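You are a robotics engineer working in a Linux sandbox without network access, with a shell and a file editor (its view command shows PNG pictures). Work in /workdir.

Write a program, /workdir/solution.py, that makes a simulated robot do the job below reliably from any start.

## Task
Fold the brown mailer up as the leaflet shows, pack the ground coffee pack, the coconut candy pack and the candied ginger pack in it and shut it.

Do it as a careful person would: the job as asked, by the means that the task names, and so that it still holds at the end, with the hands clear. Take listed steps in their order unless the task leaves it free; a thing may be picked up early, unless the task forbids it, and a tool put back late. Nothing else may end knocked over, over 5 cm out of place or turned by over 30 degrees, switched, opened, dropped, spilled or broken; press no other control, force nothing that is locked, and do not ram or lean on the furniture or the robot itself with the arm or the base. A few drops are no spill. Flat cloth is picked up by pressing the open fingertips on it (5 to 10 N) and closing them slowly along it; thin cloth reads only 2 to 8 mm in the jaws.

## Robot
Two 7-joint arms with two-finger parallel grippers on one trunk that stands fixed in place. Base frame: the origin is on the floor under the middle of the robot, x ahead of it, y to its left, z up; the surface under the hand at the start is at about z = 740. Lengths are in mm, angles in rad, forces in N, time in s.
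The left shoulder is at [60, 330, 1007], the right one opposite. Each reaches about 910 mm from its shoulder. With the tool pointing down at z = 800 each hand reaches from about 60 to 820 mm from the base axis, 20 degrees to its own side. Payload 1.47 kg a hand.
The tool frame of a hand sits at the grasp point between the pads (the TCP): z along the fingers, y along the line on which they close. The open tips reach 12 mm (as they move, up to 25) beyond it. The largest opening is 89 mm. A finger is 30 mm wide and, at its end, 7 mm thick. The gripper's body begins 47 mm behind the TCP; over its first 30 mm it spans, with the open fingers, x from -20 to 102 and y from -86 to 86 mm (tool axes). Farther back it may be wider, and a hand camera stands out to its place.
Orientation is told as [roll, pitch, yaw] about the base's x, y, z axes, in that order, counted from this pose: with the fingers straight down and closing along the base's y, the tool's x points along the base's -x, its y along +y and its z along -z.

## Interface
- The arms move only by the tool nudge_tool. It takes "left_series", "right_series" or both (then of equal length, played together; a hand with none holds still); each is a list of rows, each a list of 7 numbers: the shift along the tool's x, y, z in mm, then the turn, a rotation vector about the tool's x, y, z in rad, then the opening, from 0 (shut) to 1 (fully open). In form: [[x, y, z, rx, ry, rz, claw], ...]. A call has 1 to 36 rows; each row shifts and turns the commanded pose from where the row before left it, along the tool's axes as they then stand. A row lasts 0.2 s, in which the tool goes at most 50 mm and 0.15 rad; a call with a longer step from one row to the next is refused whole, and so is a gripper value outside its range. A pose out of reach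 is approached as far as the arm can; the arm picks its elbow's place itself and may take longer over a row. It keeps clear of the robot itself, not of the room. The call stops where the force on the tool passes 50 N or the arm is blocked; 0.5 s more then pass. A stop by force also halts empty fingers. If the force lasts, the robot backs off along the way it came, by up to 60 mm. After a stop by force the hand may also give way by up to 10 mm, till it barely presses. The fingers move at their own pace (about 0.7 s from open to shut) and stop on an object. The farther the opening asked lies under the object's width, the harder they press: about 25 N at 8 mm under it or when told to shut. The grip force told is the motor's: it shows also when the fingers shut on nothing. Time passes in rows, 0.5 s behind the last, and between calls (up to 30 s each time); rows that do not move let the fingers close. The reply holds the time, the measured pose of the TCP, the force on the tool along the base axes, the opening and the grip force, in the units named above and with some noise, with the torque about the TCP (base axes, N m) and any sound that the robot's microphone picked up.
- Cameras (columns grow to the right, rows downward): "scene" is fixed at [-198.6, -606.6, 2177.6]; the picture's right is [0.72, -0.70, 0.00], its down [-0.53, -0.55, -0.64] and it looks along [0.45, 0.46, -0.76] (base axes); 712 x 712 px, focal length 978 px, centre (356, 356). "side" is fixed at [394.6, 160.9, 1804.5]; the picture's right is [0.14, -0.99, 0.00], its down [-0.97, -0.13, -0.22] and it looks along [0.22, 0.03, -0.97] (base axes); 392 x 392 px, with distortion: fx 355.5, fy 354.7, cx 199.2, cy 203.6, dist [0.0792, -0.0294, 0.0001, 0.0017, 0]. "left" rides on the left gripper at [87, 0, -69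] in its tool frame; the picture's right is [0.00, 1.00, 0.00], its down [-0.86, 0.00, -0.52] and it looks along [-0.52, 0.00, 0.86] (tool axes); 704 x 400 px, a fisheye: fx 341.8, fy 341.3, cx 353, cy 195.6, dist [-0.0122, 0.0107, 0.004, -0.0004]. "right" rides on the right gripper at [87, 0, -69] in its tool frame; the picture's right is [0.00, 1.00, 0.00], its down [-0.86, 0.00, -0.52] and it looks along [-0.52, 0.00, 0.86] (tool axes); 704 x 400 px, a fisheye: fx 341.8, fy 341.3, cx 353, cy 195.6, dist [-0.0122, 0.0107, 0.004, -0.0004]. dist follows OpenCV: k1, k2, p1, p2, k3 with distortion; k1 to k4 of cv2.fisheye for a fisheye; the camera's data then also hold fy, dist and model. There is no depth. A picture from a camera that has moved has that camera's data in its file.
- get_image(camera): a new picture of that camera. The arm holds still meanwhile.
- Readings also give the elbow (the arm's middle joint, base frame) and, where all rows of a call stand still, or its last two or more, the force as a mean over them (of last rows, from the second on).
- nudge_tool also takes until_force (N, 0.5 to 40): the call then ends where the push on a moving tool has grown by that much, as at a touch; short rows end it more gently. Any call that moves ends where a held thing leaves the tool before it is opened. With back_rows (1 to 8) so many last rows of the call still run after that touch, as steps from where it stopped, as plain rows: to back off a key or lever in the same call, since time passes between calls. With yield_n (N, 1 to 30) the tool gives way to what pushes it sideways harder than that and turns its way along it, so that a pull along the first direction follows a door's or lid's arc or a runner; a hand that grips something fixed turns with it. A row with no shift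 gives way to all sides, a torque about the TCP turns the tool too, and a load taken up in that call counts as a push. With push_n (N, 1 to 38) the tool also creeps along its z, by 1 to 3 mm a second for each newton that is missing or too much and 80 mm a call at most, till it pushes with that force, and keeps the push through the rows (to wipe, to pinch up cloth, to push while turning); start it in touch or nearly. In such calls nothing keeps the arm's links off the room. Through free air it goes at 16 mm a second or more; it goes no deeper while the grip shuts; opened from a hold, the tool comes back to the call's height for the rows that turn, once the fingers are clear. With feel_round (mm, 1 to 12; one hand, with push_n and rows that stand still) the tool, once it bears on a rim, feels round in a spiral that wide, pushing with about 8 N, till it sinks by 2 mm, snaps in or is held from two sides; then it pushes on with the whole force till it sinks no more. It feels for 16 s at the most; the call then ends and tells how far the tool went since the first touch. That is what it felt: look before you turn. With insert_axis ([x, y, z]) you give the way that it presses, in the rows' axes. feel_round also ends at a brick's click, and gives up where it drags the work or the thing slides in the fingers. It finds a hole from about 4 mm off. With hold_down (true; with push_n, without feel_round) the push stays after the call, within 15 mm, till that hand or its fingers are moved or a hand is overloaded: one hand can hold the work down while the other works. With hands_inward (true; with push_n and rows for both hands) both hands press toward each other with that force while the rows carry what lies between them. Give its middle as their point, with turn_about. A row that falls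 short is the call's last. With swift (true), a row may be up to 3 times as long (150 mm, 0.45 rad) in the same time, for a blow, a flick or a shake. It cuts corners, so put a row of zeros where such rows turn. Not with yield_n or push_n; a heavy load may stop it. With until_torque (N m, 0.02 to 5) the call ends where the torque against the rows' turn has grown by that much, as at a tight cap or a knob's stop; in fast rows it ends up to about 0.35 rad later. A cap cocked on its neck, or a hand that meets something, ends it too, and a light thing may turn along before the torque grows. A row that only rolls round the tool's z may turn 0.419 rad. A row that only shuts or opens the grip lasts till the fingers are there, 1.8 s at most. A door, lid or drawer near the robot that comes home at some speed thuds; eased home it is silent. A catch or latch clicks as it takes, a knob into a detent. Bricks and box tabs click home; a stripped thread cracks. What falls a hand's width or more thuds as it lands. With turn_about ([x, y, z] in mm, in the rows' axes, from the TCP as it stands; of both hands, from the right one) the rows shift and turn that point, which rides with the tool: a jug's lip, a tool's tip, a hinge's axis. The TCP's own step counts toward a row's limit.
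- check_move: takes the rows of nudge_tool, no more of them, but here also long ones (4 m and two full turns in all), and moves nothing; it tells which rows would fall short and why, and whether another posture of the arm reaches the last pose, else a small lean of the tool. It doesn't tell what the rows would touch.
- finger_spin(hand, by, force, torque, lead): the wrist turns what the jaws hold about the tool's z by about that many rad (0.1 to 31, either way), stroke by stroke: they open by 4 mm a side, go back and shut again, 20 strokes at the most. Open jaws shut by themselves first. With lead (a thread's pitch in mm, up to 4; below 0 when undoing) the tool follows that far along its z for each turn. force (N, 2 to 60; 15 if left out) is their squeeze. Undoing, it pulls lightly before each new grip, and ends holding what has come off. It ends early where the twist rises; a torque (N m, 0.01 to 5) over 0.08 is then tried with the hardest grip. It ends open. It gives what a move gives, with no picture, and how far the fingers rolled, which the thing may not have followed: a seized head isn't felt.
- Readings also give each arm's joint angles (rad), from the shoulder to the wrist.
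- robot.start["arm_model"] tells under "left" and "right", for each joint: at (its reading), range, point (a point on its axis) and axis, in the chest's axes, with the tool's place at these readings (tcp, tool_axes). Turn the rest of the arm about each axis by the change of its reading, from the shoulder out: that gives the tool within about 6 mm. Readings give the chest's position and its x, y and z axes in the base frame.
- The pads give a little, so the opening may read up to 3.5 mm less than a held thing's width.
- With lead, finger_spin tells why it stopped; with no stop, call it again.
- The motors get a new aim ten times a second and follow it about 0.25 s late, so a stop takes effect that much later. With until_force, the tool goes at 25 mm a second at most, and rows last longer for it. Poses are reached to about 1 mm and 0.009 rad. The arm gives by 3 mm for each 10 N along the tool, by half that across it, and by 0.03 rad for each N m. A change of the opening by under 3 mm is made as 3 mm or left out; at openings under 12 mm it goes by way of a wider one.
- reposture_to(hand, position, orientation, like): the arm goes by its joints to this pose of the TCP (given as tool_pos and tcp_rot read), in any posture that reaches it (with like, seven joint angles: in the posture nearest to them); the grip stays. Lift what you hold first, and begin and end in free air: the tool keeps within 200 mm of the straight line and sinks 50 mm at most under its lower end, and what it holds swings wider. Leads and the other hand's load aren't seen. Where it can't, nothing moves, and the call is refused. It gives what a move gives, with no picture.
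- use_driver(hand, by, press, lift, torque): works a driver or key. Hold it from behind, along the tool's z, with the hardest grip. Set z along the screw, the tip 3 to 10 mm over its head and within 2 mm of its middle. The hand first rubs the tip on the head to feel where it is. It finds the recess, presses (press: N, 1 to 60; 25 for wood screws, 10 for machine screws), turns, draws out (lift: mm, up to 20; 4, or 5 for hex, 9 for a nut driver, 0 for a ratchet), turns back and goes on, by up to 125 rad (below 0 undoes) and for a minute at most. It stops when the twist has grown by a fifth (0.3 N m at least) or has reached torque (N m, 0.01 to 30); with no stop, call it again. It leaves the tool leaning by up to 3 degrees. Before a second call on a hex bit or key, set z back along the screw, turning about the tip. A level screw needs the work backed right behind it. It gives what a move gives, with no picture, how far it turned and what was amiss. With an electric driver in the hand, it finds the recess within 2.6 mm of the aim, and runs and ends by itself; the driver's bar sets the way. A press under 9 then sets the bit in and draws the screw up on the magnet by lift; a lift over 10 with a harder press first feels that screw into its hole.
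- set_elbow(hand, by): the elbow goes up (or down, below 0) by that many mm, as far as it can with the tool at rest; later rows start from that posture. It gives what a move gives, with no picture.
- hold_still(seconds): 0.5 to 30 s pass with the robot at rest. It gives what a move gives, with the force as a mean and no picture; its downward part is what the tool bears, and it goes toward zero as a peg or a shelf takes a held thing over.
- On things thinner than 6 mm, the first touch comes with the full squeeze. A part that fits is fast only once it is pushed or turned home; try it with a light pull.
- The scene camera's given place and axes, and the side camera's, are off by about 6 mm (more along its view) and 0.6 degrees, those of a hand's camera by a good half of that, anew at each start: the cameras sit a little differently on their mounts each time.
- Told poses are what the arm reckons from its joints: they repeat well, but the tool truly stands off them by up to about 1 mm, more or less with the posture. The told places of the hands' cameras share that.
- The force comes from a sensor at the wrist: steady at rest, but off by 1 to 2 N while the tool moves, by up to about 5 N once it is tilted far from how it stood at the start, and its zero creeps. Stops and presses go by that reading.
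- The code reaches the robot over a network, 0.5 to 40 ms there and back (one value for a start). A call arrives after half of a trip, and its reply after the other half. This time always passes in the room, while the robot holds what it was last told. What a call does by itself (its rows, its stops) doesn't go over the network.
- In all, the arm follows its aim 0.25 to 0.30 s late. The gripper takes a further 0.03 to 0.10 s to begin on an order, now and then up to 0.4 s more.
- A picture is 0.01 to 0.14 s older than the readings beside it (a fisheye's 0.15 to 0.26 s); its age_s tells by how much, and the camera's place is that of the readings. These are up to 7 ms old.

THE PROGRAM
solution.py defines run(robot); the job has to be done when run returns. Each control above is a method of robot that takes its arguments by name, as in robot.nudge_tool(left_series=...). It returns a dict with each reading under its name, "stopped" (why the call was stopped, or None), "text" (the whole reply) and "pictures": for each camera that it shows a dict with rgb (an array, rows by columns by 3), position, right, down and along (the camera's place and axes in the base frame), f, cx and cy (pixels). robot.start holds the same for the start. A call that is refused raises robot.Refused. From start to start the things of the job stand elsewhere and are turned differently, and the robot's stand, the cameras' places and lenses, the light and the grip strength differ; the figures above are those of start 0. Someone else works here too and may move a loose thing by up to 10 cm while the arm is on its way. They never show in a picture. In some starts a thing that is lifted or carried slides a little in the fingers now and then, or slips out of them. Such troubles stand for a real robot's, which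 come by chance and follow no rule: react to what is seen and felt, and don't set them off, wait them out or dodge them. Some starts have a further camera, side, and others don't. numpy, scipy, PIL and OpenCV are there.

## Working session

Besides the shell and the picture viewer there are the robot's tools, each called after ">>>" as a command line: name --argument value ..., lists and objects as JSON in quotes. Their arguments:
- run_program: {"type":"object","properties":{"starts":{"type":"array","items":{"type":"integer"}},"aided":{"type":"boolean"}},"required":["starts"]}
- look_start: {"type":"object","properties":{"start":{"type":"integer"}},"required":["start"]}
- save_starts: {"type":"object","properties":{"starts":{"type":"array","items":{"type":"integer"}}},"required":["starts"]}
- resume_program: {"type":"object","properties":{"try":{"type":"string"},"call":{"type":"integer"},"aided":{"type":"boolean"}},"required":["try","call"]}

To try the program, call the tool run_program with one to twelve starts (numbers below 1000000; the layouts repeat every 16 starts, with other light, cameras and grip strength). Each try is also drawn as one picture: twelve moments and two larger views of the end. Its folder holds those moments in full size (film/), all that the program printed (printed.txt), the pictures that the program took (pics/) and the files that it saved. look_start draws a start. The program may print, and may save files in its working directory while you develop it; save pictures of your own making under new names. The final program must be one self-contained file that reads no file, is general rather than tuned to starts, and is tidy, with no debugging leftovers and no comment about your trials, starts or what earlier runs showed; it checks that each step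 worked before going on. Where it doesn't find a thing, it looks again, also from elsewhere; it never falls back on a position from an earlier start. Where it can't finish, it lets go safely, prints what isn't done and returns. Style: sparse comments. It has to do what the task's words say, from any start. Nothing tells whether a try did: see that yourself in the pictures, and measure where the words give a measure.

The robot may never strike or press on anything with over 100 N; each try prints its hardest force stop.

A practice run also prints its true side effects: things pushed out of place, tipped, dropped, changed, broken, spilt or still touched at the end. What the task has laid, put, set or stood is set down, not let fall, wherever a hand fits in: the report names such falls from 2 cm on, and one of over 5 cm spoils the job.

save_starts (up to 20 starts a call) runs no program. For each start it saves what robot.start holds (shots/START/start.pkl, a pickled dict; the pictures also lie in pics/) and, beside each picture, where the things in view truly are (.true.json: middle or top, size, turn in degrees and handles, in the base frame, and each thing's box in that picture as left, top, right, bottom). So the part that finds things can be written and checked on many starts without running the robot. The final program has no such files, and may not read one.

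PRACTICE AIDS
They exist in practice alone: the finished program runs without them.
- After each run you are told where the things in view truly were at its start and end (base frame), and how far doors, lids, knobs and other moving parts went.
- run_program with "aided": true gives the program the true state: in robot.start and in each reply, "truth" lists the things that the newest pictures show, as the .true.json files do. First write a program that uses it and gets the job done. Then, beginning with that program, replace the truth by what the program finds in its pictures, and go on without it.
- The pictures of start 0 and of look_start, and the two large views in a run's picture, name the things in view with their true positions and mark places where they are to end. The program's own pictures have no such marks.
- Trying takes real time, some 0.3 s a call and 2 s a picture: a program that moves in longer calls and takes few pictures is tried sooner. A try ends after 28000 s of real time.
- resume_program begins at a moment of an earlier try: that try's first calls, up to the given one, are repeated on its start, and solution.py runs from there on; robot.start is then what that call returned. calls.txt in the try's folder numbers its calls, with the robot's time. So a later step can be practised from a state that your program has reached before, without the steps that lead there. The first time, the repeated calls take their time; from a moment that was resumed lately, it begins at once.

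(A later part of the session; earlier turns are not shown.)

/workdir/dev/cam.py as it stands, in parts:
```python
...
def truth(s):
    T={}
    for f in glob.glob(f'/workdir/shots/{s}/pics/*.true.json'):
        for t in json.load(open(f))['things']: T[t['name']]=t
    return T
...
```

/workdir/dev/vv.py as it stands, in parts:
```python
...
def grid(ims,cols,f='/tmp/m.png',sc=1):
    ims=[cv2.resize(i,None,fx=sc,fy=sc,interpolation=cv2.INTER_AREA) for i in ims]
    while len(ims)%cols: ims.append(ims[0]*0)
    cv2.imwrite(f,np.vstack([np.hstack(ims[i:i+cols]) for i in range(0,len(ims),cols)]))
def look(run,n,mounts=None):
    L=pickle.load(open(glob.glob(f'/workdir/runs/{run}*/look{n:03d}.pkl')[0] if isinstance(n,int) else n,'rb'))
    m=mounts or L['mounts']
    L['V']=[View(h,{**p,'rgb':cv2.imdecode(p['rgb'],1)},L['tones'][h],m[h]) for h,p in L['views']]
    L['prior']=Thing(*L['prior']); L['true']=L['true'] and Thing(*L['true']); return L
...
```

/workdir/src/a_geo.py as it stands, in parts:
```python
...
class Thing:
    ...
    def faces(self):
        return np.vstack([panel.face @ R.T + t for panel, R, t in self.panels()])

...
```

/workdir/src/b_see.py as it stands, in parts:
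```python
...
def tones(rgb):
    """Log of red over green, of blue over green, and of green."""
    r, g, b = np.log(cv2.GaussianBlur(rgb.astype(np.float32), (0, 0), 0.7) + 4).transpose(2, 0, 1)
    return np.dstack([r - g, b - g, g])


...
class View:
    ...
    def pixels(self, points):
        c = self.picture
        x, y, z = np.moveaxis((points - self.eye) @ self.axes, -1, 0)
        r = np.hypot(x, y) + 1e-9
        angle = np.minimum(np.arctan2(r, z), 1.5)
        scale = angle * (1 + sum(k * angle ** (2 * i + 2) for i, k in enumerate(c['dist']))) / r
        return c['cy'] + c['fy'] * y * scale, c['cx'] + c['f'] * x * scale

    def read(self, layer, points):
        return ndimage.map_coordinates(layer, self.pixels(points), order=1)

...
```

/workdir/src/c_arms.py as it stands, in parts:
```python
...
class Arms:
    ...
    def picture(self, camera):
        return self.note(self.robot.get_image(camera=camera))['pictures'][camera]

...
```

```bash
cd /workdir; cat runs/047_start6/printed.txt | cut -c1-230 | head -70; ls runs/047_start6 | head -50
```

```text
[2] ===== find the things t=0 edge None clicks 0
[5] look1 mailer x2 share 0.41 [687.  -60.4] 103.6  ERR [ 2.  -0.3] -0.5 TRUE  tilt 0 USED TRUTH
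[11] look2 mailer x4 share 0.39 [685.6 -61.7] 103.5  ERR [ 0.6 -1.3] -0.5 TRUE  tilt 0 USED TRUTH
[11] look3 coffee pack x4 share 0.60 [689.4 344.3] 206.2  ERR [2.4 3.3] 0.2 TRUE  tilt 0 USED TRUTH
[11] look4 coconut pack x4 share 0.48 [ 883.6 -355.2] 196.5  ERR [ 3.6 -4.2] 1.5 TRUE  tilt 0 USED TRUTH
[11] look5 ginger pack x4 share 0.71 [ 671.2 -361.9] -4.2  ERR [ 3.2 -0.9] -0.2 TRUE  tilt 0 USED TRUTH
[11] ===== set the coffee pack aside t=8 edge 531 clicks 0
[11] ===== set the coconut pack aside t=8 edge 531 clicks 0
[14] look6 coconut pack x1 share 1.00 [ 879.1 -349.3] -164.6  ERR [-0.9  1.7] 0.4 TRUE  tilt 0 USED TRUTH
[16] take:764 t=22 r:[-328.4 -112.9   18.5] F[-0.5 -0.2  0.2] w88.7
[18] look7 coconut pack x1 share 0.84 [ 878.8 -349.7] -164.6  ERR [-1.2  1.3] 0.4 TRUE  tilt 0 USED TRUTH
[21]   stop: stopped in row 7 (right hand): the force on the tool changed by as much as was asked; the 
[21] park:789 t=30 r:[-444.7  198.    14.3] F[-0.6  0.2  0.7] w69.8
[23] ===== set the ginger pack aside t=33 edge 531 clicks 0
[24]   note: ['heard: thud, thud']
[26] look8 ginger pack x1 share 0.86  NONE TRUE  tilt 0 USED TRUTH
[28] take:764 t=40 r:[-285.7   90.5   16.3] F[-0.6 -0.2  0. ] w74.1
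[30] look9 ginger pack x1 share 0.93  NONE TRUE  tilt 0 USED TRUTH
[33] park:789 t=46 r:[-337.6  172.4   10.4] F[-0.6 -0.1  2.4] w43.7
[35] ===== bring the blank to the edge t=50 edge 531 clicks 0
[38] look10 mailer x2 share 0.76 [687.3 -60.3] 104.0  ERR [2.3 0.1] 0.1 TRUE  tilt 0 USED TRUTH
[40] press:485 t=60 l:[102.5   0.1   5.7] F[0.2 0.  0.2] w88.3
[48] slide_to_edge:834 t=69 l:[133.8 121.3   2.6] F[-0.2 -2.8  8.2] w89.9 | [640.0, 26.0, 742.0] 167.0 0 
[49]   stop: stopped in row 2 (left hand): the held thing left the tool; the commanded pose is now the 
[54] look11 mailer x2 share 0.09  NONE TRUE  tilt 0 USED TRUTH
[54] TROUBLE the blank lies out of reach ['slide_to_edge:831', 'stroke:537']
[57] [638.8  26.1 740. ] 
calls.txt
film
film.png
look001.pkl
look002.pkl
look003.pkl
look004.pkl
look005.pkl
look006.pkl
look007.pkl
look008.pkl
look009.pkl
look010.pkl
look011.pkl
pics
printed.txt
solution.py
state0002.pkl
state0011.pkl
state0023.pkl
state0035.pkl
```

```bash
cd /workdir; cat runs/047_start7/printed.txt | cut -c1-260 | head -230
```

```text
[2] ===== find the things t=0 edge None clicks 0
[5] look1 mailer x2 share 0.52 [568.7  67.3] -87.6  ERR [-3.7 -4.7] -0.1 TRUE  tilt 0 USED TRUTH
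[11] look2 mailer x4 share 0.34 [568.8  71.7] -87.6  ERR [-3.6 -0.3] -0.1 TRUE  tilt 0 USED TRUTH
[11] look3 coffee pack x4 share 0.64 [577.6 371.6] 35.4  ERR [-2.4  1.6] 0.4 TRUE  tilt 0 USED TRUTH
[11] look4 coconut pack x4 share 0.62 [ 695.2 -144.9] 17.4  ERR [ 1.2 -0.9] -3.6 TRUE  tilt 0 USED TRUTH
[11] look5 ginger pack x4 share 0.53 [ 527.6 -213.7] -18.1  ERR [ 3.6 -2.7] 0.9 TRUE  tilt 0 USED TRUTH
[11] ===== set the coffee pack aside t=9 edge 429 clicks 0
[14] look6 coffee pack x1 share 0.78 [578.5 370.6] 35.8  ERR [-1.5  0.6] 0.8 TRUE  tilt 0 USED TRUTH
[16] take:764 t=21 l:[-296.7   21.9   15.9] F[0.5 0.4 0.2] w73.6
[18] look7 coffee pack x1 share 0.86 [577.6 371.6] 35.2  ERR [-2.4  1.6] 0.2 TRUE  tilt 0 USED TRUTH
[21]   stop: stopped in row 6 (left hand): the force on the tool changed by as much as was asked; the c
[21] park:789 t=28 l:[-361.8  -55.6   10.4] F[0.6 0.5 0. ] w43.5
[23] ===== set the coconut pack aside t=30 edge 429 clicks 0
[26] look8 coconut pack x1 share 0.88 [ 692.5 -147.6] -158.1  ERR [-1.5 -3.6] 0.9 TRUE  tilt 0 USED TRUTH
[28] take:764 t=39 r:[220.6 109.   15.6] F[0.  0.1 0.1] w74.1
[30] look9 coconut pack x1 share 0.97 [ 693.5 -147.8] -158.6  ERR [-0.5 -3.8] 0.4 TRUE  tilt 0 USED TRUTH
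[33]   stop: stopped in row 6 (right hand): the force on the tool changed by as much as was asked; the 
[33] park:789 t=48 r:[498.5 -99.5   9.7] F[-0.1  0.   0.1] w43.5
[35] ===== set the ginger pack aside t=51 edge 429 clicks 0
[38] look10 ginger pack x1 share 0.76  NONE TRUE  tilt 0 USED TRUTH
[40] take:764 t=58 r:[278.3 -62.7  15. ] F[-0.2  0.2 -0.1] w74.1
[42] look11 ginger pack x1 share 0.68 [ 520.8 -212.5] 161.5  ERR [-3.2 -1.5] 0.5 TRUE  tilt 0 USED TRUTH
[45]   stop: stopped in row 6 (right hand): the force on the tool changed by as much as was asked; the 
[45] park:789 t=67 r:[ 606.9 -105.1    9.3] F[0.1 0.2 0.1] w43.5
[47] ===== bring the blank to the edge t=70 edge 429 clicks 0
[50] look12 mailer x2 share 0.81 [574.   70.9] -87.5  ERR [ 1.7 -1.2] 0.0 TRUE  tilt 0 USED TRUTH
[52] press:485 t=79 l:[-102.5   -0.3    6.7] F[-0.1 -0.2 -0.2] w88.8
[59] slide_to_edge:834 t=86 l:[ -49.1 -110.3    2.2] F[-1.6  2.1  7.5] w90.0 | [501.0, 20.0, 742.0] -84.0 0 
[64] look13 mailer x2 share 0.46 [499.6  19.3] -84.1  ERR [ 0.6 -0.9] -0.2 TRUE  tilt 0 USED TRUTH
[66] press:485 t=97 l:[-103.9   -0.4    6.8] F[ 0.1 -0.  -0.2] w88.8
[73] slide_to_edge:834 t=102 l:[-111.4   -6.2    2.4] F[1.4 1.6 5.6] w89.2 | [479.0, 26.0, 741.0] -92.0 0 
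[78] look14 mailer x2 share 0.79 [479.8  26.3] -91.7  ERR [ 1.2 -0.3] 0.2 TRUE  tilt 0 USED TRUTH
[78] ===== set up the cameras t=107 edge 429 clicks 0
[81] look15 mailer x2 share 0.72 [479.1  25.4] -91.8  ERR [ 0.5 -1.1] 0.1 TRUE  tilt 0 USED TRUTH
[90] ===== crease the back wall t=116 edge 429 clicks 0
[93] look16 mailer x2 share 0.61 [476.8  26.8] -91.9  ERR [-1.8  0.2] 0.0 TRUE  tilt 0 USED TRUTH
[96] press:485 t=133 l:[-14.6  78.   11.8] F[-0.5 -0.8  0. ] w0.0
[103] look17 mailer x1 share 0.82 [478.2  26.3] -92.1  ERR [-0.8 -0.3] -0.0 TRUE  tilt 0 USED TRUTH
[105] reach_under_front:870 t=144 l:[-14.9  77.7   7.2] F[-0.7 -3.6 20.9] w0.0 r:[  35.4 -133.3  -28.2] F[ 0.5  0.5 -0.3] w0.0
[110] start_back:890 t=153 l:[-14.9  78.3   7.3] F[-0.5 -2.8 20.4] w0.0 r:[ 34.9 -20.4 119.2] F[ 1.2 -1.3 -0.9] w0.0 | [508.0, 25.0, 788.0] -92.0 64 f=5 b=64
[113] start_back:891 t=157 l:[-14.9  78.3   7.3] F[-0.3 -3.  20. ] w0.0 r:[  35.1 -133.6  -28.9] F[ 0.5  0.5 -0.4] w0.0 | [487.0, 26.0, 768.0] -92.0 30 b=30
[118] press:485 t=165 l:[-14.8 -25.3  11.1] F[-0.8 -0.8 -0.5] w0.0
[125] look18 mailer x1 share 0.85 [477.7  24.7] -91.8 b=28 ERR [-0.7 -1.7] 0.1 TRUE b=28 tilt 0 USED TRUTH
[130] bend_back:878 t=190 l:[-15.1 -24.6   4.9] F[-3.3 -3.1 22.8] w0.0 r:[101.3  30.  111.4] F[0.4 1.8 0.1] w0.0 | [479.0, 26.0, 741.0] -92.0 0 b=106 l=6 rw=4
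[133] bend_back:879 t=194 l:[-15.  -24.6   4.9] F[-3.4 -3.3 22.7] w0.0 r:[172.2 149.1  72.4] F[-0.   1.  -0.2] w0.0 | [479.0, 26.0, 741.0] -92.0 0 b=55
[139] look19 mailer x2 share 0.61 [476.3  26.9] -92.3 b=54 ERR [-1.3  0.3] -0.4 TRUE b=55 tilt 0 USED TRUTH
[139] ===== fold the front wall t=208 edge 429 clicks 0
[142] look20 mailer x2 share 0.63 [476.6  26.9] -92.3 b=54 ERR [-1.   0.2] -0.4 TRUE  tilt 0 USED TRUTH
[145] press:485 t=220 l:[-15.4   8.9  11.7] F[-0.9 -0.5  0. ] w0.0
[151] look21 mailer x1 share 0.64 [475.7  25.8] -91.7 b=55 ERR [-2.3 -0.8] -0.0 TRUE b=55 tilt 0 USED TRUTH
[153] reach_under_front:870 t=229 l:[-15.5   8.4   7.5] F[-2.4 -5.8 23.8] w0.0 r:[  36.  -134.1  -27.4] F[ 0.5  0.4 -0.3] w0.0
[158] fold_front:905 t=244 l:[-15.4  11.5   7.5] F[-0.4  2.1 19. ] w0.0 r:[ 34.7 -24.3  26.4] F[ 2.1 -5.6  2.8] w0.0 | [482.0, 26.0, 741.0] -90.0 0 f=139 b=53 lfe=-8 rfe=-8
[161] fold_front:906 t=248 l:[-15.5  11.5   7.5] F[-0.6  1.8 19.2] w0.0 r:[ 35.4 -84.8  26.4] F[ 0.1  0.4 -0.4] w0.0 | [482.0, 26.0, 741.0] -90.0 0 f=82 b=53
[168] look22 mailer x2 share 0.68 [482.9  25.5] -90.0 f=70 b=53 ERR [ 1.9 -0.5] -0.0 TRUE  tilt 0 USED TRUTH
[168] ===== fold the back wall t=260 edge 429 clicks 0
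[171] press:485 t=271 l:[-184.4    0.4   11.8] F[-0.9 -0.5  0.1] w76.0
[178] look23 mailer x1 share 0.93 [479.9  24. ] -90.1 f=84 b=52 lbe=-3 ERR [-1.5 -2.3] 0.1 TRUE f=82 b=53 tilt 0 USED TRUTH
[184] bend_back:878 t=302 l:[-184.4   -1.4    6.7] F[ 0.2 -4.5 28.6] w79.7 r:[-19.5  29.3  33.2] F[1.7 4.4 4.3] w0.0 | [481.0, 26.0, 742.0] -90.0 0 f=82 b=140 lbe=-9
[187] bend_back:879 t=309 l:[-184.4   -1.5    6.7] F[ 0.  -4.5 28. ] w79.7 r:[170.7 122.6  97.1] F[-0.1  0.7 -0.5] w0.0 | [480.0, 26.0, 742.0] -90.0 0 
[189]   stop: stopped in row 4 (left hand): the held thing left the tool; the commanded pose is now the 
[195] look24 mailer x2 share 0.84 [481.4  24.8] -91.2 f=75 b=83 ERR [-0.3 -0.2] -0.3 TRUE  tilt 0 USED TRUTH
[195] ===== fold the left ears t=324 edge 429 clicks 0
[199] pinch:849 t=336 r:[ 65.4 -53.5  20.1] F[-0.2  0.4 -0.1] w34.0
[212] look25 mailer x1 share 0.78 [479.8  25.4] -91.1 f=81 b=80 ERR [0.1 1.4] -0.1 TRUE f=90 b=80 tilt 0 USED TRUTH
[217] fold_ears:924 t=360 l:[-74.3  29.1  21.5] F[-0.9 -1.1  0. ] w0.0 r:[ 64.9 -50.9  19.7] F[0.1 1.2 4.6] w3.2 | [481.0, 24.0, 742.0] -91.0 0 f=90 b=73 lbe=154
[220] fold_ears:925 t=365 l:[-149.2   -0.8   79.9] F[-0.5 -0.2  0.2] w0.0 r:[ 64.7 -51.1  19.7] F[-0.4  0.5  5.6] w2.8 | [480.0, 24.0, 742.0] -91.0 0 f=90 lbe=87
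[224] fold_ears:927 t=373 l:[-75.  -23.6  13.9] F[-0.4  0.6 -0.2] w0.0 r:[ 65.  -51.4  19.7] F[0.8 0.  5. ] w3.2 | [479.0, 24.0, 742.0] -91.0 0 f=90 b=73 lfe=160 lbe=86
[227] fold_ears:928 t=377 l:[-160.1  -29.4   90.5] F[-0.1 -0.3  0. ] w0.0 r:[ 64.9 -51.3  19.7] F[0.3 0.5 4.9] w2.8 | [480.0, 24.0, 742.0] -91.0 0 f=90 lfe=89 lbe=86
[234] look26 mailer x2 share 0.79 [479.3  24.8] -91.0 f=82 b=74 lfe=88 lbe=89 ERR [-0.4  0.8] -0.1 TRUE lfe=89 lbe=86 tilt 0 USED TRUTH
[234] ===== fold the right ears t=390 edge 429 clicks 0
[238] pinch:849 t=403 l:[-65.4 -52.9  19.8] F[-0.5 -0.1  0.1] w34.0
[244] look27 mailer x1 share 0.91 [476.   24.5] -91.0 f=83 b=74 lfe=88 lbe=90 ERR [-1.2 -0.5] 0.1 TRUE f=90 b=73 lfe=89 lbe=86 tilt 0 USED TRUTH
[249] fold_ears:924 t=420 l:[-65.3 -50.8  19.4] F[-0.7 -0.   3.5] w3.2 r:[74.6 29.1 21.9] F[-0.1 -0.3 -0.2] w0.0 | [479.0, 26.0, 742.0] -90.0 0 f=90 b=70 lfe=89 lbe=86 rbe=149
[252] fold_ears:925 t=424 l:[-65.1 -51.   19.4] F[0. 0. 4.] w2.8 r:[149.9  -1.2  80. ] F[-0.4  0.2 -0.5] w0.0 | [478.0, 25.0, 742.0] -91.0 0 f=90 lfe=89 lbe=86 rbe=84
[256] fold_ears:927 t=433 l:[-65.2 -51.1  19.4] F[-1.4 -0.2  4. ] w2.8 r:[ 75.  -23.8  13.6] F[-0.1  0.8 -0.1] w0.0 | [478.0, 25.0, 742.0] -91.0 0 f=90 b=70 lfe=89 lbe=86 rfe=161 rbe=84
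[259] fold_ears:928 t=437 l:[-64.9 -51.   19.4] F[-1.   0.1  3.9] w2.8 r:[160.5 -30.4  90.9] F[-0.3  0.1 -0.3] w0.0 | [478.0, 25.0, 742.0] -91.0 0 f=90 lfe=89 lbe=86 rfe=90 rbe=84
[266] look28 mailer x2 share 0.77 [477.   24.6] -91.2 f=83 b=71 lfe=88 lbe=90 rfe=88 rbe=88 ERR [-1.  -0.4] -0.2 TRUE lfe=89 lbe=86 rfe=90 rbe=84 tilt 0 USED TRUTH
[266] ===== fold the left side t=450 edge 429 clicks 0
[268] pinch:849 t=454 r:[100.1   3.5  24.7] F[-0.5  0.2 -0.1] w40.0
[280] look29 mailer x1 share 0.80 [475.8  26.8] -91.2 f=90 b=86 lfe=90 lbe=90 rfe=90 rbe=90 ERR [-1.8  1.3] -0.4 TRUE f=93 b=85 lfe=89 rfe=90 rbe=90 tilt 0 USED TRUTH
[283] carry:861 t=468 r:[103.8   0.8  10.3] F[-0.9  0.2 11.7] w3.2 | [457.0, 20.0, 742.0] -80.0 0 f=93 b=85 rfe=90 rbe=90
[285] look30 mailer x1 share 0.74 [454.2  20.6] -79.6 f=90 b=86 lfe=90 lbe=90 rfe=90 rbe=90 ERR [-2.5  1. ] -0.4 TRUE f=93 b=85 rfe=90 rbe=90 tilt 0 USED TRUTH
[287] roll_side:946 t=474 l:[-240.2  -34.6  -30. ] F[-1.2 -0.7  0.1] w0.0 r:[100.2   1.6  10.2] F[-0.4  0.4 11.9] w3.2
[290] roll_side:947 t=481 l:[-110.    -3.5   95.9] F[-1.7 -1.1  0.1] w0.0 r:[100.3   1.7  10.1] F[-0.4  0.7 11.4] w3.2 | [456.0, 19.0, 742.0] -79.0 0 lfe=89 lo=86 lt=7 li=6 rfe=90 rbe=90
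[294] roll_side:948 t=490 l:[-76.2  -2.2  59.8] F[-4.6 -1.2 10.7] w0.0 r:[100.3   1.7  10.2] F[ 0.5  0.4 11.3] w3.2 | [456.0, 19.0, 741.0] -79.0 0 lfe=90 lbe=90 lo=90 lt=70 li=24 rfe=90 rbe=90
[297] roll_side:949 t=494 l:[-88.7  -2.7  63.4] F[0.  0.7 1.3] w60.3 r:[100.3   1.7  10.2] F[ 0.6  0.2 11.9] w3.2 | [456.0, 19.0, 741.0] -79.0 0 lfe=90 lbe=88 lo=84 lt=78 li=19 rfe=90 rbe=90
[300] roll_side:951 t=497 l:[-90.   -2.9  30. ] F[0.4 0.2 2.2] w36.4 r:[100.2   1.7  10.6] F[ 0.3  0.9 11.7] w3.2 | [456.0, 19.0, 741.0] -79.0 0 lfe=89 lbe=89 lo=86 lt=75 li=66 rfe=90 rbe=90
[303] roll_side:952 t=499 l:[-95.9  -1.8  19.6] F[-2.7 -0.1  7. ] w18.1 r:[100.5   1.7  10.6] F[ 0.7  0.3 12.2] w3.2 | [456.0, 19.0, 741.0] -79.0 0 lfe=90 lbe=89 lo=90 lt=78 li=90 rfe=90 rbe=90
[306] roll_side:953 t=501 l:[-99.9  -2.1  23.4] F[-1.6  0.6  3.1] w10.4 r:[100.3   1.7  10.5] F[ 1.   0.4 11.9] w3.2 | [456.0, 19.0, 743.0] -79.0 1 lfe=90 lbe=90 lo=90 lt=68 li=112 rfe=90 rbe=90
[309] roll_side:954 t=503 l:[-103.1   -1.4   19.2] F[-5.1 -0.6 10.1] w16.4 r:[100.5   1.7  10.4] F[ 0.4  1.4 11.5] w3.2 | [456.0, 19.0, 741.0] -79.0 0 lfe=90 lbe=90 lo=90 lt=70 li=110 rfe=90 rbe=90
[317] press:485 t=512 l:[-97.9  -0.2  63.5] F[-0.4 -0.2 -0.1] w0.0 r:[100.2   1.5  10.3] F[ 1.4 -1.  12.9] w3.2
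[319]   note: ['heard: click']
[325] look31 mailer x1 share 0.88 [453.7  20.7] -79.2 f=90 b=86 lfe=90 lbe=90 lo=91 lt=90 li=90 rfe=90 rbe=91 ERR [-2.3  1.9] -0.3 TRUE f=92 b=86 lfe=90 lbe=90 lo=90 lt=90 li=89 rfe=90 rbe=90 tilt 0 USED TRUTH
[331] look32 mailer x2 share 0.63 [453.9  18.6] -79.0 f=90 b=89 lfe=90 lbe=90 lo=94 lt=90 li=90 rfe=90 rbe=89 ERR [-0.5 -0.6] -0.6 TRUE f=91 b=88 lfe=89 lbe=89 lo=90 lt=90 li=89 rfe=90 rbe=84 tilt 0 USED TRUTH
[331] ===== fold the right side t=526 edge 429 clicks 1
[333] pinch:849 t=530 l:[-99.9 -15.5  33.8] F[-0.7 -0.4 -0.5] w28.0
[337] look33 mailer x1 share 0.74 [455.   18.7] -79.2 f=90 b=89 lfe=90 lbe=90 lo=90 lt=90 li=90 rfe=90 rbe=90 ERR [0.4 0.7] -0.5 TRUE f=91 b=88 lfe=90 lbe=90 lo=90 lt=90 li=90 rfe=90 tilt 0 USED TRUTH
[340] carry:861 t=536 l:[-82.  22.  33.] F[-2.3 -1.8  3.8] w9.7 | [455.0, 1.0, 742.0] -102.0 0 f=91 b=88 lfe=90 lbe=90 lo=90 lt=90 li=90
[342] look34 mailer x1 share 0.75 [454.2  -0.5] -102.3 f=90 b=88 lfe=90 lbe=90 lo=89 lt=90 li=90 rfe=90 rbe=90 ERR [-0.4 -1.8] -0.4 TRUE f=91 b=88 lfe=90 lbe=90 lo=90 lt=90 li=90 tilt 0 USED TRUTH
[344] roll_side:946 t=541 l:[-100.5  -15.5   32.9] F[-1.  -2.   2.7] w9.7 r:[239.4 -34.6 -30.3] F[-0.4  0.4  0. ] w0.0
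[347] roll_side:947 t=548 l:[-100.4  -15.3   32.9] F[-2.2 -1.8  3.7] w9.7 r:[110.1  -2.2  96.7] F[ 0.5  0.1 -0.1] w0.0 | [455.0, 1.0, 742.0] -102.0 0 lfe=90 lbe=90 lo=90 lt=90 li=90 rfe=90 ro=86 rt=6 ri=6
[351] roll_side:948 t=557 l:[-100.5  -15.5   32.5] F[-2.2 -0.9  1. ] w9.7 r:[76.8 -3.4 56.5] F[0.  0.3 2.8] w0.0 | [455.0, 1.0, 742.0] -102.0 0 lfe=90 lbe=90 lo=90 lt=90 li=90 rfe=90 rbe=90 ro=90 rt=89 ri=8
[354] roll_side:949 t=562 l:[-100.3  -15.4   32.6] F[-1.4 -1.5  2.5] w9.7 r:[89.5 -2.6 63.2] F[-0.1  0.2  0.8] w60.1 | [455.0, 1.0, 741.0] -102.0 0 lfe=90 lbe=90 lo=90 lt=90 li=90 rfe=90 rbe=89 ro=83 rt=89 ri=8
[357] roll_side:951 t=565 l:[-100.1  -15.7   32.6] F[-0.  -2.9  3.7] w9.7 r:[90.1 -3.4 29.6] F[-1.2  1.   1.1] w36.0 | [454.0, 1.0, 742.0] -102.0 0 lfe=89 lbe=89 lo=90 lt=91 li=90 rfe=89 rbe=89 ro=88 rt=90 ri=49
[360] roll_side:952 t=566 l:[-102.   -15.7   32.5] F[-3.8 -0.6  1.9] w9.7 r:[93.4 -3.1 22.4] F[ 0.9 -0.8 12.8] w21.6 | [455.0, 3.0, 742.0] -102.0 0 lfe=90 lbe=90 lo=90 lt=90 li=90 rfe=90 rbe=89 ro=89 rt=96 ri=64
[363] roll_side:953 t=568 l:[-101.3  -15.7   32.5] F[-2.7 -2.   2.6] w9.7 r:[100.2  -2.8  24.4] F[ 4.7 -0.5  8.5] w10.8 | [455.0, 2.0, 742.0] -102.0 0 lfe=90 lbe=90 lo=90 lt=91 li=90 rfe=90 rbe=90 ro=90 rt=70 ri=110
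[364]   note: ['heard: click']
[366] roll_side:954 t=570 l:[-101.3  -15.6   32.5] F[-3.6 -1.   0.8] w9.7 r:[102.1  -2.7  23.5] F[ 6.  -0.6 17.8] w15.5 | [455.0, 2.0, 741.0] -102.0 0 lfe=90 lbe=90 lo=90 lt=91 li=90 rfe=90 rbe=90 ro=90 rt=80 ri=100
[373] press:485 t=579 l:[-100.2  -15.9   32.5] F[-0.4 -0.4  0.9] w9.7 r:[98.8  0.3 63.8] F[-0.   0.1 -0.1] w0.0
[382] look35 mailer x1 share 0.67 [449.2  -1.6] -102.1 f=90 b=90 lfe=90 lbe=90 lo=92 lt=90 li=90 rfe=90 rbe=90 ro=89 rt=90 ri=90 ERR [-5.2 -2.4] -0.1 TRUE f=90 b=89 lfe=90 lbe=90 lo=90 lt=91 li=90 rfe=89 rbe=89 ro=90 rt=95 ri=84 tilt 0 USED TRUTH
[385] carry:861 t=590 l:[-104.4   12.5   32.4] F[-0.6 -1.2  1.7] w9.7 | [504.0, -1.0, 742.0] -90.0 0 f=90 b=89 lfe=90 lbe=89 lo=90 lt=91 li=90 ri=84
[387] look36 mailer x1 share 0.95 [507.5   0.4] -89.7 f=90 b=90 lfe=90 lbe=90 lo=88 lt=90 li=90 rfe=90 rbe=90 ro=90 rt=90 ri=90 ERR [3.7 0.6] 0.2 TRUE f=90 b=89 lfe=90 lbe=90 lo=90 lt=91 li=90 ri=84 tilt 0 USED TRUTH
[393] look37 mailer x2 share 0.77 [504.9   1.4] -90.9 f=90 b=91 lfe=90 lbe=90 lo=91 lt=90 li=90 rfe=90 rbe=90 ro=89 rt=90 ri=90 ERR [0.7 1.2] -0.9 TRUE f=90 b=89 lfe=89 lbe=89 lo=90 lt=89 li=90 rfe=89 ro=90 rt=95 ri=84 tilt 0 USED TRUTH
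[393] ===== put the coffee pack in t=596 edge 429 clicks 2
[396] look38 coffee pack x1 share 0.84 [499.2 429.6] 35.2  ERR [-0.8 -0.4] 0.2 TRUE  tilt 0 USED TRUTH
[398] take:764 t=605 l:[-428.2   -3.5   15.7] F[0. 0. 0.] w74.1
[400] look39 coffee pack x1 share 0.81 [499.2 429.6] 35.1  ERR [-0.8 -0.4] 0.1 TRUE  tilt 0 USED TRUTH
[404] pack:811 t=618 l:[-58.9   2.3  21.6] F[-0.3 -0.3 -0.9] w43.5
[405]   stop: stopped in row 6 (left hand): the force on the tool changed by as much as was asked; the c
[405] pack:812 t=620 l:[-59.4   2.7  14.6] F[-0.5 -0.3 -0.6] w43.5
[409] look40 mailer x1 share 0.96 [502.    6.1] -90.6 f=90 b=91 lfe=90 lbe=90 lo=90 lt=90 li=90 rfe=90 rbe=90 ro=90 rt=90 ri=90 ERR [-1.7  3.4] -0.3 TRUE f=90 b=89 lfe=89 lbe=89 lo=90 lt=90 li=90 rt=95 ri=84 tilt 0 USED TRUTH
[409] ===== put the ginger pack in t=625 edge 429 clicks 2
[412] look41 ginger pack x1 share 0.76  NONE TRUE  tilt 0 USED TRUTH
[414] take:764 t=634 r:[541.4  -1.4  15.7] F[ 0.  -0.3  0. ] w74.1
[416] look42 ginger pack x1 share 0.59 [ 497.3 -538.7] 160.3  ERR [-1.7  0.3] -0.7 TRUE  tilt 0 USED TRUTH
[420] pack:811 t=646 r:[58.9  2.7 21.2] F[-0.2 -0.4 -0.6] w43.5
[421]   stop: stopped in row 6 (right hand): the force on the tool changed by as much as was asked; the 
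[421] pack:812 t=648 r:[57.7  3.3 13.3] F[-0.5 -0.   0. ] w43.5
[425] look43 mailer x1 share 0.89 [503.5  -2.5] -90.1 f=90 b=91 lfe=90 lbe=90 lo=90 lt=90 li=90 rfe=90 rbe=90 ro=90 rt=90 ri=90 ERR [ 0.2 -0.5] -0.0 TRUE f=90 b=89 lt=90 li=90 rfe=89 rbe=89 ro=90 rt=95 ri=84 tilt 0 USED TRUTH
[425] ===== put the coconut pack in t=653 edge 429 clicks 2
[428] look44 coconut pack x1 share 1.00 [ 496.4 -390.4] -169.7  ERR [-0.6 -2.4] -0.7 TRUE  tilt 0 USED TRUTH
[431] look45 coconut pack x1 share 1.00 [ 496.2 -387.7] -170.6  ERR [-0.8  0.3] -1.6 TRUE  tilt 0 USED TRUTH
[433] take:764 t=662 r:[385.   -5.9  16.1] F[-0.1 -0.2  0.3] w74.1
[435] look46 coconut pack x1 share 0.81 [ 494.3 -388.2] -169.4  ERR [-2.7 -0.2] -0.4 TRUE  tilt 0 USED TRUTH
[439] pack:811 t=674 r:[ 0.1  3.2 21.4] F[ 0.1  0.  -0.7] w43.5
[440]   stop: stopped in row 5 (right hand): the force on the tool changed by as much as was asked; the 
[440] pack:812 t=675 r:[-0.7  3.5 17.6] F[ 0.1 -0.1  0.1] w43.5
[444] look47 mailer x1 share 0.93 [502.9  -4.4] -90.0 f=90 b=90 lfe=90 lbe=90 lo=88 lt=90 li=90 rfe=90 rbe=90 ro=90 rt=90 ri=90 ERR [-0.3 -2.6] 0.0 TRUE f=90 b=89 lfe=89 lbe=89 lo=90 lt=90 li=90 rfe=89 rbe=89 ro=90 rt=95 ri=84 tilt 0 USED TRUTH
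[447] look48 mailer x2 share 0.90 [505.2  -4.2] -89.8 f=90 b=90 lfe=90 lbe=90 lo=87 lt=90 li=90 rfe=90 rbe=90 ro=87 rt=90 ri=90 ERR [ 2.  -2.4] 0.2 TRUE f=90 b=89 lfe=89 lo=90 lt=90 li=90 rfe=89 rbe=89 ro=90 rt=95 ri=84 tilt 0 USED TRUTH
[447] ===== fold the left wing t=682 edge 429 clicks 2
[449] pinch:849 t=687 r:[100.4 -14.6  33.7] F[ 0.2 -0.  -0.1] w28.0
[457] look49 mailer x1 share 0.94 [503.4  -1.2] -90.4 f=90 b=90 lfe=90 lbe=90 lo=90 lt=90 li=90 rfe=90 rbe=90 ro=89 rt=90 ri=90 ERR [0.1 0.8] -0.3 TRUE f=90 b=90 li=90 rfe=90 rbe=90 ro=90 rt=95 ri=86 tilt 0 USED TRUTH
[462] fold_wing:971 t=711 l:[-52.7  39.1 112.1] F[-1.1 -1.4  0. ] w0.0 r:[100.6 -14.7  33.3] F[0.8 0.3 4.6] w9.7 | [504.0, -2.0, 742.0] -91.0 0 f=90 l=-4 lw=172 lt=90 rfe=90 rbe=90 ro=90 rt=95 ri=86
[465] fold_wing:972 t=716 l:[-160.1  -20.3  149.1] F[-0.9 -0.6  0. ] w0.0 r:[100.4 -15.   33.3] F[0.6 0.8 4.4] w9.7 | [503.0, -2.0, 742.0] -90.0 0 f=90 b=89 lw=96 lt=90 rfe=90 rbe=90 ro=90 rt=95 ri=86
[471] look50 mailer x2 share 0.66 [501.4   0.6] -91.9 f=90 b=89 lfe=90 lbe=90 lw=105 lo=96 lt=90 li=90 rfe=90 rbe=90 ro=93 rt=90 ri=90 ERR [-1.7  2.9] -1.9 TRUE f=90 lfe=89 lw=96 lo=90 lt=90 li=90 rfe=89 rbe=89 ro=90 rt=93 ri=86 tilt 0 USED TRUTH
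[471] ===== fold the right wing t=721 edge 429 clicks 2
[473] pinch:849 t=726 l:[-99.8 -14.6  33.8] F[-0.8 -0.4 -0.2] w28.0
[480] look51 mailer x1 share 0.92 [504.9  -4.4] -89.9 f=90 b=89 lfe=90 lbe=90 lw=97 lo=89 lt=90 li=90 rfe=90 rbe=90 ro=90 rt=90 ri=90 ERR [ 1.6 -2.4] -0.0 TRUE f=90 b=89 lfe=89 lbe=89 lw=96 lo=90 lt=90 li=91 ri=86 tilt 0 USED TRUTH
[485] fold_wing:971 t=749 l:[-101.5  -13.9   32.7] F[-2.1 -1.   4.9] w9.7 r:[ 53.4  38.7 111.5] F[ 1.  -0.8  0.2] w0.0 | [505.0, -1.0, 742.0] -89.0 0 f=90 l=-4 lfe=90 lbe=90 lw=96 lo=90 lt=90 li=90 rw=172 rt=93
[488] fold_wing:972 t=753 l:[-101.1  -14.4   32.6] F[-1.8 -1.   4.4] w9.7 r:[160.8 -20.4 150. ] F[0.2 0.1 0. ] w0.0 | [504.0, -2.0, 742.0] -90.0 0 f=90 b=89 lfe=90 lbe=90 lw=96 lo=90 lt=90 li=90 rw=97 rt=93
[494] look52 mailer x2 share 0.62 [499.   -3.4] -91.8 f=90 b=89 lfe=90 lbe=90 lw=99 lo=90 lt=90 li=90 rfe=89 rbe=90 rw=107 ro=96 rt=90 ri=90 ERR [-4.4 -1.7] -2.1 TRUE f=90 lfe=89 lbe=89 lw=96 lo=90 lt=89 li=91 rfe=89 rw=97 ro=90 rt=93 ri=86 tilt 0 USED TRUTH
[494] ===== crease the tuck flap t=758 edge 429 clicks 2
[496] pinch:849 t=762 l:[-99.5 -14.6  34. ] F[-0.8 -0.1 -0.2] w28.0
[502] look53 mailer x1 share 0.93 [504.7  -3. ] -89.5 f=90 b=89 lfe=90 lbe=90 lw=98 lo=90 lt=90 li=90 rfe=90 rbe=90 rw=103 ro=90 rt=90 ri=90 ERR [ 1.3 -0.8] 0.3 TRUE f=90 b=89 lfe=90 lbe=90 lw=96 lo=90 lt=89 li=92 ri=86 tilt 0 USED TRUTH
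[505] crease_tuck:980 t=780 l:[-101.4  -15.9   32.9] F[-1.3 -2.1  3.8] w9.7 r:[ 29.9  51.5 175.4] F[ 0.2 -0.1  0.1] w40.0
[510] crease_tuck:982 t=793 l:[-101.9  -14.8   32.7] F[-1.   1.6  3.3] w9.7 r:[ 29.2  54.8 149.4] F[ 0.8 -2.   3. ] w2.8 | [505.0, -1.0, 742.0] -89.0 0 f=90 l=-8 t=109 lfe=90 lbe=90 lw=96 lo=90 lt=89 li=92 rw=97 rt=93
[513] crease_tuck:983 t=796 l:[-102.   -14.9   32.6] F[-1.4  0.3  3.8] w9.7 r:[ 29.7  31.6 162.2] F[0.2 0.1 3.5] w3.2 | [504.0, -1.0, 741.0] -89.0 0 f=90 b=90 t=67 lfe=90 lbe=90 lw=96 lo=90 lt=89 li=92 rw=97
[517] crease_tuck:985 t=799 l:[-101.4  -15.6   32.7] F[-2.1 -1.1  3.3] w9.7 r:[ 29.8 -11.8 180.5] F[ 1.1  0.2 -0.4] w30.0 | [503.0, -1.0, 742.0] -89.0 0 f=90 b=90 t=64 lfe=90 lbe=90 lw=96 lo=90 lt=89 li=92 rw=97
[525] look54 mailer x2 share 0.99 [502.2  -0.5] -90.3 f=90 b=91 t=63 lfe=90 lbe=90 lw=99 lo=89 lt=90 li=90 rfe=90 rbe=90 rw=100 ro=91 rt=90 ri=90 ERR [0.2 0.1] -0.8 TRUE t=64 lfe=89 lw=96 lo=90 lt=87 li=92 rfe=89 rw=97 ro=90 rt=93 ri=86 tilt 0 USED TRUTH
[525] ===== shut the lid t=814 edge 429 clicks 2
[527] press:485 t=818 l:[-97.7  -9.8  65.3] F[-1.5 -1.5  0.1] w0.0
[535] look55 mailer x1 share 0.94 [503.2  -1.4] -89.8 f=90 b=91 t=62 lfe=90 lbe=90 lw=99 lo=90 lt=90 li=90 rfe=90 rbe=90 rw=102 ro=90 rt=90 ri=90 ERR [ 1.5 -0.9] -0.1 TRUE f=90 b=90 t=64 lfe=89 lbe=89 lw=96 lo=90 lt=87 li=92 rw=97 tilt 0 USED TRUTH
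[541] shut:1000 t=839 l:[-97.8 -10.5  58.5] F[-1.1  0.5 18.3] w0.0 r:[ 19.5 -48.6 107.6] F[0.4 1.8 2.4] w75.6 | [502.0, -1.0, 741.0] -90.0 0 f=90 l=48 t=64 lfe=89 lbe=89 lw=96 lo=90 lt=87 li=92 rw=97 rt=93
[544] shut:1001 t=841 l:[-97.8 -10.5  58.5] F[-1.2  0.4 18.4] w0.0 r:[ 19.5 -34.8 106.4] F[-0.  -0.3  1.5] w45.6 | [501.0, -1.0, 741.0] -90.0 0 f=90 l=48 t=64 lfe=89 lbe=89 lw=96 lo=90 lt=87 li=92 rw=97 rt=93
[547] shut:1003 t=843 l:[-97.8 -10.6  58.5] F[-1.1  0.4 18.4] w0.0 r:[ 19.8 -28.6  99.4] F[-0.  -1.2  1.9] w46.1 | [501.0, -1.0, 741.0] -90.0 0 f=90 l=49 t=83 lfe=89 lbe=89 lw=96 lo=90 lt=87 li=92 rw=97 rt=93
[550] shut:1003 t=844 l:[-97.8 -10.5  58.5] F[-1.1  0.4 18.4] w0.0 r:[ 19.6 -22.8  93.4] F[ 0.4 -2.4  2.8] w46.1 | [501.0, -1.0, 741.0] -90.0 0 f=90 l=49 t=97 lfe=89 lbe=89 lw=96 lo=90 lt=87 li=92 rw=97 rt=93
[553] shut:1003 t=846 l:[-97.8 -10.5  58.5] F[-1.1  0.5 18.3] w0.0 r:[ 19.7 -17.9  90.1] F[ 0.7 -3.   3. ] w46.3 | [501.0, -1.0, 741.0] -90.0 0 f=90 l=50 t=106 lfe=89 lbe=89 lw=96 lo=90 lt=87 li=92 rw=97 rt=93
[556] shut:1003 t=847 l:[-97.8 -10.5  58.5] F[-1.   0.3 18.3] w0.0 r:[ 19.9 -15.3  87.7] F[ 0.9 -3.5  3.3] w46.3 | [501.0, -1.0, 741.0] -90.0 0 f=90 l=50 t=112 lfe=89 lbe=89 lw=96 lo=90 lt=87 li=92 rw=97 rt=93
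[559] shut:1003 t=848 l:[-97.8 -10.5  58.5] F[-1.   0.4 18.3] w0.0 r:[ 19.5 -16.8  78.7] F[ 0.8 -2.2  3.5] w46.8 | [501.0, -1.0, 741.0] -90.0 0 f=90 l=56 t=114 lfe=89 lbe=89 lw=96 lo=90 lt=87 li=92 rw=97 rt=93
[562] shut:1003 t=850 l:[-97.8 -10.5  58.5] F[-1.1  0.4 18.4] w0.0 r:[ 19.6 -18.9  70.4] F[ 0.5 -1.2  5. ] w49.6 | [501.0, -1.0, 741.0] -90.0 0 f=90 l=61 t=114 lfe=89 lbe=89 lw=96 lo=90 lt=87 li=92 rw=97 rt=93
[563]   stop: stopped in row 5 (right hand): the held thing left the tool; the commanded pose is now the
[566] shut:1005 t=853 l:[-97.1 -10.7  58.2] F[-0.4  0.5 21.9] w0.0 r:[ 20.5 -33.9  68.1] F[-0.1  2.2  2.8] w49.1 | [501.0, -1.0, 741.0] -90.0 0 f=89 l=72 t=102 lfe=90 lbe=90 lw=96 lo=90 lt=87 li=92 rw=97 rt=93
[572] shut:1008 t=859 r:[ 19.9 -35.   52.9] F[ 0.3 -0.4  4.1] w48.9 | [500.0, -1.0, 741.0] -90.0 0 f=89 b=91 l=91 t=88 lo=90 lt=87 rfe=89 rw=97 ro=90 rt=93 ri=86
[575] shut:1009 t=861 r:[ 19.3 -36.   66.3] F[ 0.1 -0.  -0.1] w48.4 | [500.0, -1.0, 741.0] -90.0 0 f=89 b=91 l=91 t=88 lo=90 lt=87 rfe=89 rw=97 ro=90 rt=93 ri=86
[580] look56 mailer x2 share 1.00 [499.9   0.4] -90.1 f=90 b=93 l=90 t=90 lfe=90 lbe=90 lw=90 lo=90 lt=90 li=90 rfe=90 rbe=90 rw=90 ro=91 rt=90 ri=90 ERR [-0.1  1.4] -0.1 TRUE lfe=89 lbe=89 lw=96 lo=90 lt=87 li=92 rfe=89 rw=97 ro=90 rt=93 ri=86 tilt 0 USED TRU
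[580] mounts {'left': array([ 3.6,  0.8, -3.6, -0.4,  0.4,  0.3]), 'right': array([-2. , -0.5, -2.3, -0.2,  0.1,  0.3])}
[581]   note: ['right hand out of reach, approached as far as the arm can: row 4 (row 4: joint 1, 7 at its end (1 is at the shoulder); short by 36.0 mm and 0.017 rad)']
Traceback (most recent call last):
  File "solution.py", line 1155, in run
    job.arms.move({hand: [home(hand)] for hand in SIDE})
    ~~~~~~~~~~~~~^^^^^^^^^^^^^^^^^^^^^^^^^^^^^^^^^^^^^^^
  File "solution.py", line 1110, in moved
    out = _move(self, ways, step, turn, wait, **options)
  File "solution.py", line 451, in move
    raise Trouble(why)
<run_path>.Trouble: right hand out of reach, approached as far as the arm can: row 4 (row 4: joint 1, 7 at its end (1 is at the shoulder); short by 36.0 mm and 0.017 rad)
```

```bash
cd /workdir; cat > /tmp/g.py <<'E'
import sys; sys.path.insert(0,'/workdir/dev')
from vv import *
ims=[]
for run,n in (('047_start7',5),('047_start7',10),('047_start7',11),('047_start7',41),('047_start7',42),('047_start6',8),('047_start6',9),('047_start7',6),('047_start7',7),('047_start7',38),('047_start7',8)):
    L=look(run,n); t=L['true']
    for v in L['V']:
        T=tones(v.picture['rgb'])-L['tones'][v.hand]
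        red,blue,light=T.transpose(2,0,1); brown,pink=(0.79*red-0.61*blue)/0.356,(0.61*red+0.79*blue)/0.2
        P=t.faces(); r,c=v.pixels(P)
        if not(0<r.mean()<400 and 0<c.mean()<704): continue
        print(run,n,t.name,v.hand,'col %.2f'%v.read(v.colour[t.name],P).mean()); print('  brown',v.read(brown,P)); print('  pink',v.read(pink,P)); print('  light',v.read(light,P))
        r0,c0=int(np.clip(r.mean()-100,0,200)),int(np.clip(c.mean()-100,0,504))
        ims.append(v.picture['rgb'][r0:r0+200,c0:c0+200,::-1])
grid(ims,6)
print([ (t['name']) for t in truth(3)] if isinstance(truth(3),list) else truth(3).keys())
E
python3 /tmp/g.py; cat dev/cam.py | head -40; cat dev/v2.py
```

```text
047_start7 5 ginger pack left col 1.00
  brown [2.08 2.58 3.01 2.92 2.38 3.12]
  pink [-0.71 -1.17 -1.69 -1.62 -0.92 -1.85]
  light [ 0.14  0.03 -0.02 -0.    0.06 -0.02]
047_start7 5 ginger pack right col 1.00
  brown [2.46 1.75 2.98 2.77 2.13 3.15]
  pink [-1.23 -0.42 -1.94 -1.68 -0.88 -2.24]
  light [-0.16 -0.05 -0.22 -0.19 -0.1  -0.23]
047_start7 5 ginger pack right col 0.50
  brown [2.57 1.8  1.61 2.29 1.69 0.99]
  pink [-0.96 -0.15  0.15 -0.58 -0.06  0.43]
  light [-0.22 -0.1  -0.06 -0.18 -0.07  0.08]
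047_start7 10 ginger pack right col 0.02
  brown [0.04 0.79 1.16 1.45 1.72 1.96]
  pink [ 0.46  0.67  0.68  0.46  0.27 -0.02]
  light [ 0.35  0.11 -0.02 -0.09 -0.18 -0.24]
047_start7 11 ginger pack right col 0.67
  brown [1.02 1.6  2.12 2.37 2.35 2.46]
  pink [ 0.79  0.45 -0.09 -0.31 -0.29 -0.55]
  light [-0.17 -0.37 -0.39 -0.6  -0.53 -0.45]
047_start7 41 ginger pack right col 0.19
  brown [0.47 0.99 1.33 1.67 1.78 2.14]
  pink [ 0.52  0.69  0.58  0.29  0.12 -0.2 ]
  light [ 0.22  0.04 -0.07 -0.15 -0.19 -0.27]
047_start7 42 ginger pack right col 0.67
  brown [1.23 1.11 2.21 2.51 1.77 2.53]
  pink [ 0.66  0.47 -0.27 -0.52  0.   -0.66]
  light [-0.23 -0.19 -0.4  -0.58 -0.43 -0.5 ]
047_start6 8 ginger pack right col 0.36
  brown [0.74 0.52 1.12 1.26 0.56 1.95]
  pink [ 0.62  0.67  0.67  0.24  0.41 -0.05]
  light [ 0.3   0.4   0.13  0.16  0.39 -0.1 ]
047_start6 9 ginger pack right col 0.19
  brown [0.7  0.39 0.65 1.25 0.69 1.99]
  pink [0.68 0.59 0.89 0.34 0.33 0.15]
  light [ 0.3   0.39  0.17 -0.    0.06 -0.4 ]
047_start7 6 coffee pack left col 1.00
  brown [1.77 1.61 1.83 1.47 1.33 1.35]
  pink [-0.03 -1.   -0.46  0.23 -0.64  0.25]
  light [-1.09 -0.19 -0.95 -1.03 -0.16 -0.99]
047_start7 7 coffee pack left col 0.67
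  brown [1.27 1.38 0.99 1.31 1.37 0.89]
  pink [ 0.16 -0.23  0.26  0.18 -0.53  0.25]
  light [-1.13 -1.14 -1.11 -1.14 -0.94 -1.18]
047_start7 38 coffee pack left col 1.00
  brown [2.05 1.39 1.46 1.49 1.38 1.41]
  pink [-0.74 -0.83  0.2   0.09 -0.72  0.47]
  light [-1.12 -0.07 -1.12 -1.08 -0.17 -1.14]
047_start7 8 coconut pack right col 1.00
  brown [-0.59  0.33  0.25 -0.56  0.33  0.27]
  pink [-4.37  0.22 -0.24 -4.02  0.25 -0.07]
  light [-0.48  0.18  0.08 -0.47  0.2   0.11]
dict_keys(['brown mailer', 'ground coffee pack', 'brown mailer inside', 'coconut candy pack', 'candied ginger pack', 'brown mailer left front ear', 'brown mailer front wall', 'brown mailer left outer wall', 'brown mailer left wall top', 'brown mailer left inner wall', 'brown mailer left back ear', 'brown mailer right front ear', 'brown mailer back wall', 'brown mailer right outer wall', 'brown mailer left lid wing', 'brown mailer right wall top'])
import numpy as np, cv2, json, glob, pickle
def project(c, P):
    P=np.asarray(P,float); d=P-np.asarray(c['position'])
    x=d@np.asarray(c['right']); y=d@np.asarray(c['down']); z=d@np.asarray(c['along'])
    f=c['f']; fy=c.get('fy',f); m=c.get('model')
    if m=='fisheye':
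        r=np.hypot(x,y)+1e-12; th=np.arctan2(r,z); k=c['dist']
        t=th*(1+k[0]*th**2+k[1]*th**4+k[2]*th**6+k[3]*th**8)
        u=x/r*t; v=y/r*t
    else:
        u=x/z; v=y/z
        if m:
            k1,k2,p1,p2,k3=c['dist']; r2=u*u+v*v; s=1+k1*r2+k2*r2**2+k3*r2**3
            u,v=u*s+2*p1*u*v+p2*(r2+2*u*u), v*s+p1*(r2+2*v*v)+2*p2*u*v
    return np.stack([u*f+c['cx'],v*fy+c['cy']],-1)
def warp(c,o,ex,ey,w,h,res=1.0):
    X,Y=np.meshgrid(np.arange(w)*res,np.arange(h)*res)
    P=np.asarray(o)+X[...,None]*np.asarray(ex)+Y[...,None]*np.asarray(ey)
    uv=project(c,P).astype(np.float32)
    return cv2.remap(c['rgb'],uv[...,0],uv[...,1],cv2.INTER_CUBIC)
def truth(s):
    T={}
    for f in glob.glob(f'/workdir/shots/{s}/pics/*.true.json'):
        for t in json.load(open(f))['things']: T[t['name']]=t
    return T
def start(s): return pickle.load(open(f'/workdir/shots/{s}/start.pkl','rb'))
from vv import *
for s in range(16):
    S=start(s); T=truth(s); m=T['brown mailer']
    V=[View(h,S['pictures'][h],table_tone(S['pictures'][h]['rgb']),np.zeros(6)) for h in SIDE]
    t=time.time(); b2=locate(Thing('mailer',560,0,0),V,(),300,300,180); t1=time.time()
    e=table_edge(V)
    print(s,b2.origin[:2]-m['centre'][:2],round(wrap(b2.yaw-m['yaw']),1),round(locate.share,2),'edge',e,round(t1-t,1),end=' | ')
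    for n in PACKS:
        p=locate(Thing(n,e+220,0,0),V,(),200,560,90); t=T.get(NAMES[n])
        if p: print(np.int32(p.origin[:2]-t['centre'][:2]),round(wrap(2*(p.yaw-t['yaw']))/2),end=' ')
        print(round(locate.share,2),end=' | ')
    print()
```

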